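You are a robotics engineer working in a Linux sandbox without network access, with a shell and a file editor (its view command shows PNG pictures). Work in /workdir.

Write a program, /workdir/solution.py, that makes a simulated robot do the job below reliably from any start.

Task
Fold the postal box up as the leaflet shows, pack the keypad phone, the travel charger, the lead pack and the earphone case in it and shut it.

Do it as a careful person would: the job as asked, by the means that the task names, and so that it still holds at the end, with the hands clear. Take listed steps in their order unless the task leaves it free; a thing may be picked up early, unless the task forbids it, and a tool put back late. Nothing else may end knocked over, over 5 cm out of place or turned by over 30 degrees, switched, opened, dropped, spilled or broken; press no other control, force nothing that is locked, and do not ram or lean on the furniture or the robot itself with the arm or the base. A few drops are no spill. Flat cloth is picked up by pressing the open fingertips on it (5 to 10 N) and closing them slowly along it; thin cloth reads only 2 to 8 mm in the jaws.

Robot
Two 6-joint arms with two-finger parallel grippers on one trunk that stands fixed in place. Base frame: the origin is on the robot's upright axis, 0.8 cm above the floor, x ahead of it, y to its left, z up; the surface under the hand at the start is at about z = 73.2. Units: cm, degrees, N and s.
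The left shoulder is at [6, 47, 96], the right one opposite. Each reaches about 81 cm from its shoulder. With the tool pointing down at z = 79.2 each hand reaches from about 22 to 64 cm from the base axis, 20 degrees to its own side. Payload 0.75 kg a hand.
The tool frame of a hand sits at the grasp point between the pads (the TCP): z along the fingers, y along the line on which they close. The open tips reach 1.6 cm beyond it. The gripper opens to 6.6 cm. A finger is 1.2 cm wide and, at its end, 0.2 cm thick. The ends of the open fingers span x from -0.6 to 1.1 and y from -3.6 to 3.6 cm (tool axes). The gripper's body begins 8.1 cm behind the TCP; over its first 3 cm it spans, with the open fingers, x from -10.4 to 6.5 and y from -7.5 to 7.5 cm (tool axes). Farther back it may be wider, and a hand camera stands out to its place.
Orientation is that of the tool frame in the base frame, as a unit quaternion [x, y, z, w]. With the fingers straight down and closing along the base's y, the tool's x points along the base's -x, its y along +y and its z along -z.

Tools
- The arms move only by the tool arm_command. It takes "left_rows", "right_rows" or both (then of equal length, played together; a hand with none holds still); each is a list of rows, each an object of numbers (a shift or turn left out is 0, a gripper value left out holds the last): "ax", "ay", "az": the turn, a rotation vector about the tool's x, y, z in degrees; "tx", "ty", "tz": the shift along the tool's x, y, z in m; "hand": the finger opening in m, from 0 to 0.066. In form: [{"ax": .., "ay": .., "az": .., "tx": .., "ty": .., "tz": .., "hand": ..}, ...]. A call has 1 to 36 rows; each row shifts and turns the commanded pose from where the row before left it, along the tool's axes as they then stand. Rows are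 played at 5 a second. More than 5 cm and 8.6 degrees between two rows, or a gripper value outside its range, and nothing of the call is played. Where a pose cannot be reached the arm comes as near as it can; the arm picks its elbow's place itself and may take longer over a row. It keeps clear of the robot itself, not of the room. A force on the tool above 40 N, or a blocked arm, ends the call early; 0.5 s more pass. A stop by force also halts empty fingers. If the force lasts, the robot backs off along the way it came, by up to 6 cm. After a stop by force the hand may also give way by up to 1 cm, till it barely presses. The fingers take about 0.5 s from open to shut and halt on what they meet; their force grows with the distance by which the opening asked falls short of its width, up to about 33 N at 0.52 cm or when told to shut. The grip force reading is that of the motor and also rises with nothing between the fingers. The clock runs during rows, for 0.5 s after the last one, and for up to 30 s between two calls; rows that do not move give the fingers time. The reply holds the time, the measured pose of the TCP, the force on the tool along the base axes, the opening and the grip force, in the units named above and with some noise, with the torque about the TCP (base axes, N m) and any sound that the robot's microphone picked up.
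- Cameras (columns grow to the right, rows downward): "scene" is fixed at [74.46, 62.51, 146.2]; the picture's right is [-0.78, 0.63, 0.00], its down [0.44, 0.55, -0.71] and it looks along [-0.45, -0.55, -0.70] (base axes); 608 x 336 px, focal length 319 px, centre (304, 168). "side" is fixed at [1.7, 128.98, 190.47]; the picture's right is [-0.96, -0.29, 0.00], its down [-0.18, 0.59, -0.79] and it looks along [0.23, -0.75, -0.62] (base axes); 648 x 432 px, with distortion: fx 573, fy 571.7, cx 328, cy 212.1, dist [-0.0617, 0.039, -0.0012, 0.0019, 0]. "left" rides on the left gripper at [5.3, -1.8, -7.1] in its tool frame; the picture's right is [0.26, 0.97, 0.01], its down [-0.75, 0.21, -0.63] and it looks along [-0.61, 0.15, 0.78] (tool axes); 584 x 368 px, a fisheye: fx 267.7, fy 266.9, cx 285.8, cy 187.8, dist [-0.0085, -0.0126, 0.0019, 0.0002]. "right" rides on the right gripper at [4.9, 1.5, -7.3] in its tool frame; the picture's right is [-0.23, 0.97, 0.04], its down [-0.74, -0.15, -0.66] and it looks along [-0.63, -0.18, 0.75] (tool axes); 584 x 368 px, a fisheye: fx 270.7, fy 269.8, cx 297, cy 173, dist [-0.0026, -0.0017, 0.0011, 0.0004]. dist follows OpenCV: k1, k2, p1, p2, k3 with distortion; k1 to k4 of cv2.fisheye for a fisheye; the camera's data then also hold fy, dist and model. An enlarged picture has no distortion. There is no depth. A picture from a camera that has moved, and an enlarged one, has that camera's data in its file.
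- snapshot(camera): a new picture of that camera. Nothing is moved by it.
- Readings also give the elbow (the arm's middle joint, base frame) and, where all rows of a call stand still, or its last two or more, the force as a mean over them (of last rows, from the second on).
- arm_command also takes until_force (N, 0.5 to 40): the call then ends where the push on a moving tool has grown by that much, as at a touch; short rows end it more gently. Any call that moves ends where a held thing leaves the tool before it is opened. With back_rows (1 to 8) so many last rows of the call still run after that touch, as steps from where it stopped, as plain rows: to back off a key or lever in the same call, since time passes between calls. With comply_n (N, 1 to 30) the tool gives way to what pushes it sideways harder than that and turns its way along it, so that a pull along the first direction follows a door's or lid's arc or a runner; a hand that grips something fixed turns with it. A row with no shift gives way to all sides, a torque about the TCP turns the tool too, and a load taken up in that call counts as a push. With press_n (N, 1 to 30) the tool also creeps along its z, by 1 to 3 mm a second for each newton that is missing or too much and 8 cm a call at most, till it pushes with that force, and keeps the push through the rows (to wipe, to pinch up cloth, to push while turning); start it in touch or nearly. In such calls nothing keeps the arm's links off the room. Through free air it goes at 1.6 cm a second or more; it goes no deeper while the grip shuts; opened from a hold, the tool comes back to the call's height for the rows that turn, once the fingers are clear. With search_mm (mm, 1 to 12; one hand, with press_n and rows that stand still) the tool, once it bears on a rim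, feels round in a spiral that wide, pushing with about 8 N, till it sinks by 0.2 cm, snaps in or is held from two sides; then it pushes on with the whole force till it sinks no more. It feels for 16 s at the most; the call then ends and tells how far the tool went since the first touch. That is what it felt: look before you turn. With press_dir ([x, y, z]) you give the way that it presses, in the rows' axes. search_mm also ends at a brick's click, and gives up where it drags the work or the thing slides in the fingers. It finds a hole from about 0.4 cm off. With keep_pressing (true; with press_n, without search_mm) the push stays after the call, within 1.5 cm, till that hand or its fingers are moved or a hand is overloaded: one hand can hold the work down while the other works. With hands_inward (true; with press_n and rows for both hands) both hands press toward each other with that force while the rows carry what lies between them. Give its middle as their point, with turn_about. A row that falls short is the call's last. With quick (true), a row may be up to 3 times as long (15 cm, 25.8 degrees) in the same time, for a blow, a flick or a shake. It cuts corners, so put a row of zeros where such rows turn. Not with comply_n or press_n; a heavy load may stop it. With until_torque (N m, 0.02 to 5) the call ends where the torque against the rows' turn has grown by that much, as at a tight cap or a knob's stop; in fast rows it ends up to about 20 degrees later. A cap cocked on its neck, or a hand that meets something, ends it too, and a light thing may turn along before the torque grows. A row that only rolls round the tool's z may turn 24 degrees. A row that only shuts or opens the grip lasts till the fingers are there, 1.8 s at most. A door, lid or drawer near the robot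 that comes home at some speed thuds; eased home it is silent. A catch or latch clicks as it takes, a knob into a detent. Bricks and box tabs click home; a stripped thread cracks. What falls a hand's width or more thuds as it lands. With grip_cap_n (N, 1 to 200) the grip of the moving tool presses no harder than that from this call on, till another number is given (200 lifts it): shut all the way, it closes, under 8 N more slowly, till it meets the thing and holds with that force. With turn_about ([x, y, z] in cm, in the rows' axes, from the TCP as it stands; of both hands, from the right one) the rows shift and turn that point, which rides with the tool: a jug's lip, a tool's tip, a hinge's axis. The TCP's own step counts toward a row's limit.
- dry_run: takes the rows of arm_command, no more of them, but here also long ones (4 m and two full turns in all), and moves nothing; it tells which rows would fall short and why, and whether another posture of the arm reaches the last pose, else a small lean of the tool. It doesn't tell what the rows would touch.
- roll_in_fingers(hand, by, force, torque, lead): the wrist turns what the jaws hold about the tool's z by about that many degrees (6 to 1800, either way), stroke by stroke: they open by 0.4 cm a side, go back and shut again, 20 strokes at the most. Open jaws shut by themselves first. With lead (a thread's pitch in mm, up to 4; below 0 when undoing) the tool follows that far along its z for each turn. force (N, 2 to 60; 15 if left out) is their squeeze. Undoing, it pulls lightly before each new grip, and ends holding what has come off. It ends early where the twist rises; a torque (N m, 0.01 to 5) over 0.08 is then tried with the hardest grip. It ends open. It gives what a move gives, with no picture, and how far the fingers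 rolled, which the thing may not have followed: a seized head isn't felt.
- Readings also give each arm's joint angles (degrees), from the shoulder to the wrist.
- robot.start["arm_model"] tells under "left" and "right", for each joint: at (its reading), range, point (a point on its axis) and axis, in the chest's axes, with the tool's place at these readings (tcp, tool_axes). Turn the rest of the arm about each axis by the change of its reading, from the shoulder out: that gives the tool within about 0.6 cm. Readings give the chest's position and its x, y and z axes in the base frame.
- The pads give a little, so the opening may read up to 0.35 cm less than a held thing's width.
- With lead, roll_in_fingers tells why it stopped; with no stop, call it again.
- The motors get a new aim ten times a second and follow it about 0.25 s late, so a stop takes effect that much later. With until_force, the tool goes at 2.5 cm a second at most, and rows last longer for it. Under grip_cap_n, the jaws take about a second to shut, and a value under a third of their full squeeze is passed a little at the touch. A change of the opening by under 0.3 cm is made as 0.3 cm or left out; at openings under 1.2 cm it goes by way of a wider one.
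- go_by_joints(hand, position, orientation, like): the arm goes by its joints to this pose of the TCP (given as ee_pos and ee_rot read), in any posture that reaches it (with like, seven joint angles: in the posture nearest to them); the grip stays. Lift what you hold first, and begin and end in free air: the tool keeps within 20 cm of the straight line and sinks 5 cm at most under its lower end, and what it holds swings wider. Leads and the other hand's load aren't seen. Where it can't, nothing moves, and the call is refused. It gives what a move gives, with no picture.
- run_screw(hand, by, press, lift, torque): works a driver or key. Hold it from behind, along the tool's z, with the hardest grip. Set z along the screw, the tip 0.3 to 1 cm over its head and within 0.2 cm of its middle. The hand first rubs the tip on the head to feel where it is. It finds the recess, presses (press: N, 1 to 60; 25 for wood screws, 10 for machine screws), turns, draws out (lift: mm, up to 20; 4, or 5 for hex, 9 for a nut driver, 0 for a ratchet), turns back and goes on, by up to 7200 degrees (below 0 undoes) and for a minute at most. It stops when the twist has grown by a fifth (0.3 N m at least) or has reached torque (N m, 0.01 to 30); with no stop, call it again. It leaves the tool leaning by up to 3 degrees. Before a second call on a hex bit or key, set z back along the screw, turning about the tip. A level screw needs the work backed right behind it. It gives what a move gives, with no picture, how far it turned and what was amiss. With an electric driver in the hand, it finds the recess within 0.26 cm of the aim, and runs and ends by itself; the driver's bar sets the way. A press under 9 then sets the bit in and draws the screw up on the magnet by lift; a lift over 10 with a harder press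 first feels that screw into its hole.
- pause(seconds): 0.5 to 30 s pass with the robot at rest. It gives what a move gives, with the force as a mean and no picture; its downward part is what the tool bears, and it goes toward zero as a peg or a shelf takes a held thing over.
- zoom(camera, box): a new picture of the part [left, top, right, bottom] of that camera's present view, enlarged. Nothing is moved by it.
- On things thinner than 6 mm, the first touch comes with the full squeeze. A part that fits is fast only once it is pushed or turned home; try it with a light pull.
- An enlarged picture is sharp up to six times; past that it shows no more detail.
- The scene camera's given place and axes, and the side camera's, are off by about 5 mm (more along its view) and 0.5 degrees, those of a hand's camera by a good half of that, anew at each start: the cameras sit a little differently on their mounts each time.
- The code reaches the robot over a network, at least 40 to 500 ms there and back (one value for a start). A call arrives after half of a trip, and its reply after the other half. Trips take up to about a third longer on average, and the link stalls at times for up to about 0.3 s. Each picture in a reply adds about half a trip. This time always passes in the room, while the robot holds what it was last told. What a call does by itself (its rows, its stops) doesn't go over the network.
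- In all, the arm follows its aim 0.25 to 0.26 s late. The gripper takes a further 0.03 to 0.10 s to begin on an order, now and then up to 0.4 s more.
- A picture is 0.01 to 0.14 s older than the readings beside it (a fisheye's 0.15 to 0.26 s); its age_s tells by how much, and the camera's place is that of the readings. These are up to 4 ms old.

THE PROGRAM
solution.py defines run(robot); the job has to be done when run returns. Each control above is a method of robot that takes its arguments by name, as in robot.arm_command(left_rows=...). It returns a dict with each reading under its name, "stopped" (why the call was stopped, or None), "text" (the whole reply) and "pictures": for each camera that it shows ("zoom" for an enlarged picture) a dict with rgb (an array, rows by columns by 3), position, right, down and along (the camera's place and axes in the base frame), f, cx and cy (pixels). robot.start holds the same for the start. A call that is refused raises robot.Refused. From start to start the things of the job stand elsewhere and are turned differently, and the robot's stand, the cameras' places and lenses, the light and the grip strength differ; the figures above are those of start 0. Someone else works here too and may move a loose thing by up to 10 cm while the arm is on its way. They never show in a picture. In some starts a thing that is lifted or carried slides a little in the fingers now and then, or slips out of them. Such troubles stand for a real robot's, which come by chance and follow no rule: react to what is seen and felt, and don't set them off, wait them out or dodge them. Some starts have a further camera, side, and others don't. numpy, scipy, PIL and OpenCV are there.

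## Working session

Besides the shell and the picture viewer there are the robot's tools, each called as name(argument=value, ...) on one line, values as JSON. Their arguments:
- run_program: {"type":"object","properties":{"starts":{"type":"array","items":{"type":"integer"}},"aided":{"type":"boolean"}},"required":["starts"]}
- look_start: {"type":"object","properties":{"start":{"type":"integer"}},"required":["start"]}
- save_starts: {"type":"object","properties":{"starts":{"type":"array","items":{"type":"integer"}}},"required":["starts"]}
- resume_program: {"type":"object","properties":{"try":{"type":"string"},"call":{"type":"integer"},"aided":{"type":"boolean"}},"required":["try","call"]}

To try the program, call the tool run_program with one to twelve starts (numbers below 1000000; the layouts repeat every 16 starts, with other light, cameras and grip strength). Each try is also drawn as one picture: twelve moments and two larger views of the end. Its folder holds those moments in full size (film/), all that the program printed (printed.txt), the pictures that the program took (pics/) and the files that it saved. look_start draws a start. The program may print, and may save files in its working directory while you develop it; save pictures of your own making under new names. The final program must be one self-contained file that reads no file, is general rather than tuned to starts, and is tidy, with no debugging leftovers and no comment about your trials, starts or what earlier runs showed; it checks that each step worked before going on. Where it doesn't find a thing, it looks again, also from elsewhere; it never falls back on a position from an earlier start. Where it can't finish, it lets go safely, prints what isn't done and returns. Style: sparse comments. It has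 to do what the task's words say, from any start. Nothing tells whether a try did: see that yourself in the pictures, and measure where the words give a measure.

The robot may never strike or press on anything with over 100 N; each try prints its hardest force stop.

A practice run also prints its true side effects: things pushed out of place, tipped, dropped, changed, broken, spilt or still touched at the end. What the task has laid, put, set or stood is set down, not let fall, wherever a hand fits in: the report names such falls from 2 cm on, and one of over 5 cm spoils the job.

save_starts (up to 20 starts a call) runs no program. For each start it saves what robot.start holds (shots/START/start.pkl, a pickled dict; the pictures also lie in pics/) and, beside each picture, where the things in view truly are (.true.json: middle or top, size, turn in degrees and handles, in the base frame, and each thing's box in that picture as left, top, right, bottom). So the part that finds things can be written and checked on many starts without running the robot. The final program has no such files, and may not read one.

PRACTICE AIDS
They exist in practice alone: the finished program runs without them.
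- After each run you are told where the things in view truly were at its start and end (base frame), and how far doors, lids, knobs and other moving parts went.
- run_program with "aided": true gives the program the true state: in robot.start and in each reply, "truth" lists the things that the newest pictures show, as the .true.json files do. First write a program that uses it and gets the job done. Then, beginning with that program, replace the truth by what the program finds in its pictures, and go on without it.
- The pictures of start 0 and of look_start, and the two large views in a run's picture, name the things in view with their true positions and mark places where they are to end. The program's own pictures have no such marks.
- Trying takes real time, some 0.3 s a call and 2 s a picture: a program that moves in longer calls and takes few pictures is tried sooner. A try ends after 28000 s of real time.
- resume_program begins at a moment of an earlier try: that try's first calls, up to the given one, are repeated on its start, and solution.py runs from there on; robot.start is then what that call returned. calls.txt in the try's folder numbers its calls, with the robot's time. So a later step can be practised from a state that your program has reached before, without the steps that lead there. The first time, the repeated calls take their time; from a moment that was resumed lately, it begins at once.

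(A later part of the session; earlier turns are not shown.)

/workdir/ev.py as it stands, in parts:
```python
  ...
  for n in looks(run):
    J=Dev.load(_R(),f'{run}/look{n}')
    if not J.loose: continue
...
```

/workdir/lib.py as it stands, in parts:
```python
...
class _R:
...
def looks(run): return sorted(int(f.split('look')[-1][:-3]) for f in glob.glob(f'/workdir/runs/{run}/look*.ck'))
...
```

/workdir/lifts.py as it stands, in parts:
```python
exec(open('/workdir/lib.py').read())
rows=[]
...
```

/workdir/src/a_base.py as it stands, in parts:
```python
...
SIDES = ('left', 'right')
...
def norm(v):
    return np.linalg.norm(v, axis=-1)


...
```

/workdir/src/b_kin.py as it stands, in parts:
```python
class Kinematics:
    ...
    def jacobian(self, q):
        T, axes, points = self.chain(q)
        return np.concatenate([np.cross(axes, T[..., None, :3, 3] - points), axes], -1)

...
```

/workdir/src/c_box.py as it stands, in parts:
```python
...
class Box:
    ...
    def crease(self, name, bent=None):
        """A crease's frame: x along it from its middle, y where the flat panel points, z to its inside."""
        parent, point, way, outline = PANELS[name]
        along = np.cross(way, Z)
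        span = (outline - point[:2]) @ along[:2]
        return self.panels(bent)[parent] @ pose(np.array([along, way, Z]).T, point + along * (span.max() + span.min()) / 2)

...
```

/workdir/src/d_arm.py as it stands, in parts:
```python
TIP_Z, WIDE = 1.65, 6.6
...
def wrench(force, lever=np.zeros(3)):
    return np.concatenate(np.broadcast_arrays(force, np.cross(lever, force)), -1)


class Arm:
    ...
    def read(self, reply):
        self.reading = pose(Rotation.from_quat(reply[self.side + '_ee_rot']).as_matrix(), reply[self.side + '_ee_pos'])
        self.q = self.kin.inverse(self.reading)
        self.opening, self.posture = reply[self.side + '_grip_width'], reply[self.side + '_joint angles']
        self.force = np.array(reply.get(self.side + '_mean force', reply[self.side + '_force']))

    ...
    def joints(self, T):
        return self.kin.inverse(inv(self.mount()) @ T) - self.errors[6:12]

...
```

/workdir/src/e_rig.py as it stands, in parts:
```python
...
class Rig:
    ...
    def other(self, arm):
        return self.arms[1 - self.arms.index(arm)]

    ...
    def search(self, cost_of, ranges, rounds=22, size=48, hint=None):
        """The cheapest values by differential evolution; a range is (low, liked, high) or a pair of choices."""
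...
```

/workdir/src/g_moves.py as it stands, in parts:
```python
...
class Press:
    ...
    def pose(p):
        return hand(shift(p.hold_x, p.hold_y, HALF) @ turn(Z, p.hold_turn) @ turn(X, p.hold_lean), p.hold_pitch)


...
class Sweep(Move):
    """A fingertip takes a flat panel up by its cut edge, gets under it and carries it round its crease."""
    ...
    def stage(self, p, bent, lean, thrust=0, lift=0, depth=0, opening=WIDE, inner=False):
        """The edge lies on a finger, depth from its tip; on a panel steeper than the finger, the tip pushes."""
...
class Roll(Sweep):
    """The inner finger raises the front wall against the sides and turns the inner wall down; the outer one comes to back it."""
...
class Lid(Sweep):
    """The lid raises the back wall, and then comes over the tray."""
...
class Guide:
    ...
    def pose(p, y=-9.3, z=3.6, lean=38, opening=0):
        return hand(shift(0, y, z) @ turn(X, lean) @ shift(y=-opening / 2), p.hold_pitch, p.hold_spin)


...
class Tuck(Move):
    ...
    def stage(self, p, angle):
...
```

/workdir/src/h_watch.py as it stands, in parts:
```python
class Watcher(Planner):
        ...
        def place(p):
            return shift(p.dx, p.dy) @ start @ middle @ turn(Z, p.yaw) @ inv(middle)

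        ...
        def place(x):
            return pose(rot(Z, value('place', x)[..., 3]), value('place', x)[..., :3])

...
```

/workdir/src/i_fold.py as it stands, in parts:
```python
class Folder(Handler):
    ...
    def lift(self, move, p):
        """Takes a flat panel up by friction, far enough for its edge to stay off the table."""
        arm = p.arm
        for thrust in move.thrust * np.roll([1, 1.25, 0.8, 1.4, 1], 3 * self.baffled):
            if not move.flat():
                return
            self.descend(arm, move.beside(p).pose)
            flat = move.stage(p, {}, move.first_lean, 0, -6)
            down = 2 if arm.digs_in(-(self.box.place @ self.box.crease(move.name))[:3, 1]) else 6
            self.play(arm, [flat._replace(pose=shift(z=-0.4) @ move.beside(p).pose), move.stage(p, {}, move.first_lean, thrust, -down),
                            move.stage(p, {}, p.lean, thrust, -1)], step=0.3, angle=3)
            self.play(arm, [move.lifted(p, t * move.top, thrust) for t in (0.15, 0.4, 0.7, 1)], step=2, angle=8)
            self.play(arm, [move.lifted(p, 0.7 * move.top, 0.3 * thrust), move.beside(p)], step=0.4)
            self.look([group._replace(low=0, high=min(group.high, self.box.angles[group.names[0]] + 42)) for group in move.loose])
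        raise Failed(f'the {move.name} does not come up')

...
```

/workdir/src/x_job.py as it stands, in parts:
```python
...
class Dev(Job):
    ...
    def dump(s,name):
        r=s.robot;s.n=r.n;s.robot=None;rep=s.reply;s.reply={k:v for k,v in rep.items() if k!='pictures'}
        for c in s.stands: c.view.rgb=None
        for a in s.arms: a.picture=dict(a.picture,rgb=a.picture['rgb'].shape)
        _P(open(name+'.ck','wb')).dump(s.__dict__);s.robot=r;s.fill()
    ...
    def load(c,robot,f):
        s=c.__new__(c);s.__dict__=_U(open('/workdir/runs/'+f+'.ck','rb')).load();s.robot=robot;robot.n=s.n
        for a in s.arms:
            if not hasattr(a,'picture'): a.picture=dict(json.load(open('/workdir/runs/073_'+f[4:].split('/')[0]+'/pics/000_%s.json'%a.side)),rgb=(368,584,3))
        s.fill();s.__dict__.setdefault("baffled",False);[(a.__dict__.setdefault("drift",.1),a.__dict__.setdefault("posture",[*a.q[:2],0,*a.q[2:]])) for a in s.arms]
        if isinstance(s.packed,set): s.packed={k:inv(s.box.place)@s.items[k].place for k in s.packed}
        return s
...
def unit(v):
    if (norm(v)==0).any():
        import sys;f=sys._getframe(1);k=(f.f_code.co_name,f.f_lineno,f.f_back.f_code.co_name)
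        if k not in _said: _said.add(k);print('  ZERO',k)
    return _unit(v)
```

```bash
cd /workdir && cat lifts.py; cat > /tmp/t.py <<'EOF'
exec(open('/workdir/lib.py').read())
import re
R=[]
for f in sorted(glob.glob('/workdir/runs/*/dev.txt')):
    run=f.split('/')[-2]
    if int(run[:3])<93: continue
    T=open(f).read()
    for blk in T.split('CK ')[1:]:
        m=re.match(r'(\d+) (Sweep|Roll|Lid) (\S+) (\d+)',blk);pl=re.search(r' plan (.*) (left|right)\n  look (\d+)',blk)
        if not m or not pl: continue
        rest=blk[pl.end():]
        lf=re.findall(r'    \. (\d+)   e \[(.*?)\].*\n    \. \d+ \S+ -?\d+/(\S+).*? e \[(.*?)\].*\n    \. \d+   e',rest)
        if not lf: continue
        p=SimpleNamespace(**{('hold_'+k[1:] if k[0]=='h' else k):float(v) for k,v in re.findall(r'(\w+)=(\S+)',pl[1])})
        n=max(k for k in looks(run) if k<int(pl[3]))
        r=_R();J=Dev.load(r,f'{run}/look{n}');arm=J.arms[SIDES.index(pl[2])];h=J.other(arm);name=m[3]
        mv=Sweep(J.box,name,None,170) if m[2]=='Sweep' else Roll(J.box,None) if m[2]=='Roll' else Lid(J.box,None,106)
        Tt=J.box.place@mv.stage(p,{},p.lean).pose;q=arm.joints(Tt)
        Jm=arm.kin.jacobian(q)@wrench(np.eye(3),TIP_Z*Tt[:3,2]).T;C=Jm.T/arm.STIFFNESS@Jm
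        F=(J.box.place@J.box.crease(name))[:3,:3];C=F.T@C@F
        fail='does not come up' in rest
        R.append(dict(run=run,name=name,n=len(lf),fail=fail,side=arm.side,p=p,cyy=C[1,1],czz=C[2,2],cyz=-C[1,2],cxy=C[0,1],hf=-h.push[2],hF=norm(h.force),reach=norm((Tt[:3,3]-arm.kin.shoulder)[:2]),hreach=norm((h.pose[:3,3]-h.kin.shoulder)[:2]),rad=-F[:2,1]@unit((Tt[:3,3]-arm.kin.shoulder)[:2])))
pickle.dump(R,open('/tmp/L.pkl','wb'))
print(len(R))
for kind in ('side','wing','flap','front','back'):
    S=[r for r in R if r['name'].startswith(kind)];print(kind,len(S),np.bincount([r['n']+r['fail'] for r in S]))
for r in sorted(R,key=lambda r:-r['n']-r['fail'])[:40]: print('%-16s %-6s %d %s %-5s pitch%4.0f lean%4.0f along%5.1f spin%4.0f cyy%.3f czz%.3f cyz%6.3f hF%3.0f reach%3.0f %3.0f rad%5.2f'%(r['run'],r['name'],r['n'],'F' if r['fail'] else ' ',r['side'],r['p'].pitch,r['p'].lean,r['p'].along,r['p'].spin,r['cyy'],r['czz'],r['cyz'],r['hF'],r['reach'],r['hreach'],r['rad']))
S=[r for r in R if r['name'][:4] in('side','wing','flap')];y=np.array([r['n']+r['fail'] for r in S])
for k,fn in dict(cyy=lambda r:r['cyy'],czz=lambda r:r['czz'],cyz=lambda r:r['cyz'],cxy=lambda r:abs(r['cxy']),hF=lambda r:r['hF'],reach=lambda r:r['reach'],hreach=lambda r:r['hreach'],rad=lambda r:r['rad'],pitch=lambda r:abs(r['p'].pitch),lean=lambda r:r['p'].lean,along=lambda r:abs(r['p'].along)).items():
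    x=np.array([fn(r) for r in S]);o=np.array_split(np.argsort(x),6);print('%-7s'%k,' '.join('%7.3f:%.1f'%(x[i].mean(),y[i].mean()) for i in o))
EOF
python3 /tmp/t.py
```

```text
exec(open('/workdir/lib.py').read())
rows=[]
for run in sys.argv[1:]:
    run=run.split('/')[-1]
    try: L=log(run)
    except Exception: continue
    lines=open(f'/workdir/runs/{run}/dev.txt').read().split('\n')+['']*4;out=[]
    for i,l in enumerate(lines):
        w=l.split();n=None
        if l.startswith('CK'): name=w[3];kind=w[2];ck=int(w[1]);k=0
        if l.startswith(' plan'): side=w[-1];fault=w[-3]
        if l.startswith('  look'): lk=int(w[1])
        if w[:1]==['.'] and w[2]=='e' and kind in('Sweep','Roll','Lid') and lines[i+1].split()[:1]==['.'] and lines[i+1].split()[2]!='e' and lines[i+2].split()[2:3]==['e']:
            n=int(w[1]);res=re.search(re.escape(name)+r'=(\S+?)/',lines[i+3]);res=res and res[1]
        if l.startswith('trying again: stopped') and kind in('Sweep','Roll','Lid') and lines[i-1].startswith('  look'):
            n=min(m for m in L if m>lk and L[m][2].get('stopped'));res='STOP'
        if n:
            J=Dev.load(_R(),f'{run}/look{max(m for m in looks(run) if m<n)}');a=J.arms[SIDES.index(side)];a.read(L[n-1][2])
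            C=J.box.place@J.box.crease(name);tips=apply(inv(C)@a.pose,np.vstack([f[[0,2]] for f in fingers(a.opening)]));tip=tips[tips[:,1].argmax()]
            Jm=a.kin.jacobian(a.q);lever=apply(C,tip)-a.pose[:3,3];Jt=Jm[:,:3]+np.cross(Jm[:,3:],lever)
            K=C[:3,:3].T@np.linalg.inv(Jt.T@(Jt/a.STIFFNESS[:,None]))@C[:3,:3];f=-K[1]
            last={'front':10.1,'back':21.19}.get(name,LENGTH[name])
            a.read(L[n][2]);t2=apply(inv(C)@a.pose,np.vstack([f[[0,2]] for f in fingers(a.opening)]));t2=t2[t2[:,2].argmin()]
            a.aim=a.q;k+=1;rows.append((-f[2]/norm(f[:2]),a.digs_in(-C[:3,1]),run[-3:],n,name,side[0],k,f.round(0),'Kz %.0f'%K[2,2],'gap %.2f z %.2f'%(tip[1]-last,tips[:,2].min()+HALF),'then %.2f %.2f'%(t2[1]-last,t2[2]+HALF),(a.force@C[:3,:3]).round(),res))
    _LOGS.clear()
for r in sorted(rows,key=lambda r:r[0]): print('%.2f'%r[0],*r[1:])
364
side 114 [ 0 62 35 13  3  0  1]
wing 101 [ 0 56 32  5  4  0  4]
flap 46 [ 0 38  8]
front 58 [ 0 21 30  4  2  0  1]
back 45 [ 0 45]
093_start137     wing+  5 F right pitch  -2 lean -30 along -0.2 spin   0 cyy0.243 czz0.110 cyz 0.084 hF 15 reach 42  63 rad 0.80
093_start137     wing-  5 F right pitch  30 lean -27 along  1.3 spin   0 cyy0.493 czz0.278 cyz 0.004 hF 18 reach 55  63 rad-0.72
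097_start161     front  5 F left  pitch   8 lean -35 along -0.1 spin   0 cyy0.331 czz0.145 cyz 0.124 hF 25 reach 44  54 rad 0.77
111_start3208    wing+  5 F left  pitch   0 lean -28 along  3.1 spin 180 cyy0.227 czz0.172 cyz 0.124 hF 23 reach 53  56 rad 0.93
111_start3208    wing+  5 F left  pitch  -6 lean -34 along  3.2 spin 180 cyy0.211 czz0.173 cyz 0.121 hF 24 reach 53  53 rad 0.93
111_start3214    side+  5 F left  pitch   8 lean -28 along -0.0 spin 180 cyy0.305 czz0.135 cyz 0.080 hF 21 reach 48  64 rad 0.78
093_start137     side+  4   right pitch  -4 lean -22 along  1.1 spin   0 cyy0.446 czz0.122 cyz 0.085 hF 18 reach 45  66 rad 0.57
094_start158     side+  4   left  pitch   3 lean -28 along  0.5 spin 180 cyy0.319 czz0.137 cyz 0.091 hF 20 reach 48  64 rad 0.78
097_start164     wing+  4   right pitch  -4 lean -26 along -1.0 spin   0 cyy0.295 czz0.099 cyz 0.072 hF 16 reach 41  65 rad 0.69
102_start172     front  4   left  pitch  -8 lean -34 along -0.7 spin   0 cyy0.604 czz0.178 cyz 0.094 hF 21 reach 50  57 rad 0.42
102_start173     side+  4   left  pitch   6 lean -27 along -0.6 spin 180 cyy0.319 czz0.142 cyz 0.091 hF 21 reach 49  58 rad 0.79
102_start175     wing+  4   left  pitch   2 lean -29 along -0.3 spin 180 cyy0.212 czz0.147 cyz 0.111 hF 26 reach 50  46 rad 0.93
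111_start3205    wing+  4   left  pitch   8 lean -26 along  2.1 spin   0 cyy0.177 czz0.133 cyz 0.118 hF 24 reach 47  47 rad 1.00
111_start3208    front  4   left  pitch -13 lean -32 along -2.7 spin   0 cyy0.740 czz0.210 cyz 0.093 hF 24 reach 54  54 rad 0.35
111_start3210    wing+  4   right pitch  -9 lean -29 along  0.6 spin   0 cyy0.337 czz0.160 cyz 0.089 hF 20 reach 52  60 rad 0.78
093_start131     wing+  3   right pitch  -9 lean -28 along -0.1 spin   0 cyy0.449 czz0.163 cyz 0.090 hF 21 reach 51  62 rad 0.66
093_start133     side+  3   left  pitch  20 lean -30 along  0.1 spin 180 cyy0.657 czz0.202 cyz 0.064 hF 23 reach 57  60 rad 0.52
093_start137     front  3   left  pitch  -5 lean -35 along -2.0 spin   0 cyy0.222 czz0.125 cyz 0.093 hF 25 reach 45  50 rad 0.87
093_start143     side+  3   right pitch -12 lean -24 along -1.2 spin   0 cyy0.434 czz0.160 cyz 0.084 hF 20 reach 52  58 rad 0.68
094_start144     front  3   right pitch  -9 lean -34 along -1.0 spin 180 cyy0.442 czz0.144 cyz 0.120 hF 23 reach 42  58 rad 0.59
094_start148     wing+  3   right pitch   0 lean -21 along -0.9 spin   0 cyy0.216 czz0.061 cyz 0.058 hF 16 reach 33  68 rad 0.72
094_start148     wing-  3   right pitch  25 lean -29 along  1.1 spin 180 cyy0.908 czz0.246 cyz 0.053 hF 24 reach 62  39 rad 0.34
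094_start149     side-  3   left  pitch -34 lean -29 along -2.3 spin 180 cyy0.617 czz0.320 cyz 0.014 hF 18 reach 58  63 rad-0.65
094_start153     side+  3   left  pitch   7 lean -21 along -0.1 spin 180 cyy0.487 czz0.131 cyz 0.072 hF 20 reach 47  63 rad 0.54
102_start168     side+  3   left  pitch  12 lean -27 along  0.6 spin   0 cyy0.395 czz0.178 cyz 0.095 hF 23 reach 54  59 rad 0.75
102_start169     side+  3   left  pitch  13 lean -21 along  1.1 spin 180 cyy0.462 czz0.136 cyz 0.055 hF 25 reach 47  63 rad 0.54
102_start172     side+  3   left  pitch  10 lean -27 along  0.8 spin 180 cyy0.560 czz0.167 cyz 0.086 hF 22 reach 52  59 rad 0.55
102_start172     wing-  3   right pitch  35 lean -24 along  1.1 spin   0 cyy0.731 czz0.321 cyz-0.007 hF 19 reach 60  63 rad-0.58
102_start173     wing+  3   left  pitch  14 lean -27 along  1.5 spin   0 cyy0.173 czz0.114 cyz 0.103 hF 26 reach 44  50 rad 1.00
106_start1207    front  3   left  pitch  -9 lean -34 along -3.2 spin   0 cyy0.257 czz0.126 cyz 0.082 hF 27 reach 47  48 rad 0.81
106_start1209    side+  3   left  pitch   8 lean -22 along -0.2 spin 180 cyy0.521 czz0.138 cyz 0.072 hF 19 reach 48  64 rad 0.52
106_start1212    side+  3   right pitch -15 lean -29 along -0.2 spin   0 cyy0.512 czz0.175 cyz 0.070 hF 22 reach 54  59 rad 0.61
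110_start512002  front  3   left  pitch  -9 lean -34 along -1.3 spin   0 cyy0.331 czz0.131 cyz 0.084 hF 25 reach 46  52 rad 0.72
110_start608003  side+  3   right pitch  -8 lean -31 along -0.7 spin   0 cyy0.420 czz0.172 cyz 0.098 hF 24 reach 52  57 rad 0.71
111_start3208    side+  3   left  pitch   0 lean -29 along  1.5 spin 180 cyy0.491 czz0.181 cyz 0.123 hF 22 reach 53  61 rad 0.70
111_start3210    side+  3   right pitch -16 lean -22 along -1.8 spin   0 cyy0.639 czz0.188 cyz 0.073 hF 22 reach 56  55 rad 0.52
111_start3212    side+  3   left  pitch  12 lean -26 along  0.2 spin 180 cyy0.550 czz0.184 cyz 0.088 hF 22 reach 55  59 rad 0.61
093_start129     side+  2   right pitch -15 lean -24 along -0.2 spin   0 cyy0.461 czz0.154 cyz 0.063 hF 22 reach 50  62 rad 0.60
093_start129     side-  2   left  pitch -33 lean -32 along -1.3 spin 180 cyy0.780 czz0.303 cyz 0.030 hF 25 reach 57  56 rad-0.42
093_start130     side+  2   left  pitch  23 lean -30 along -1.6 spin   0 cyy0.178 czz0.120 cyz 0.104 hF 26 reach 41  58 rad 0.99
cyy       0.206:1.8   0.321:1.6   0.418:1.6   0.515:1.7   0.614:1.5   0.738:1.4
czz       0.117:2.0   0.155:1.6   0.180:1.9   0.210:1.3   0.276:1.5   0.328:1.3
cyz      -0.015:1.3   0.025:1.4   0.064:2.0   0.088:2.1   0.105:1.4   0.131:1.4
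cxy       0.077:1.5   0.192:2.0   0.267:1.5   0.304:1.7   0.336:1.6   0.379:1.3
hF       17.177:1.8  19.408:1.5  20.903:1.6  22.493:1.7  24.174:1.7  26.362:1.4
reach    41.016:1.7  49.198:1.8  52.564:1.9  55.087:1.5  56.805:1.3  59.287:1.4
hreach   48.550:1.6  55.201:1.5  57.987:1.6  60.989:1.4  63.256:1.8  65.723:1.7
rad      -0.723:1.4  -0.510:1.4   0.394:1.9   0.714:1.6   0.824:1.6   0.957:1.7
pitch     3.768:2.1   9.620:1.8  15.264:1.5  21.949:1.5  30.033:1.4  34.753:1.4
lean    -31.934:1.7 -29.898:1.3 -28.841:1.5 -27.802:1.8 -25.837:1.6 -22.128:1.6
along     0.089:1.6   0.309:1.5   0.632:1.5   0.944:1.6   1.367:1.8   2.453:1.6
```

```bash
cd /workdir && cp solution.py old/solution_111.py && rm -rf old/src_111 && cp -r src old/src_111 && wc solution.py && python3 -c "import ast;ast.parse(open('solution.py').read())" && grep -n "open(\|truth\|pickle\|imwrite\|\.save" solution.py; grep -c "#" solution.py
```

```text
  2137  12605 106438 solution.py
10
```

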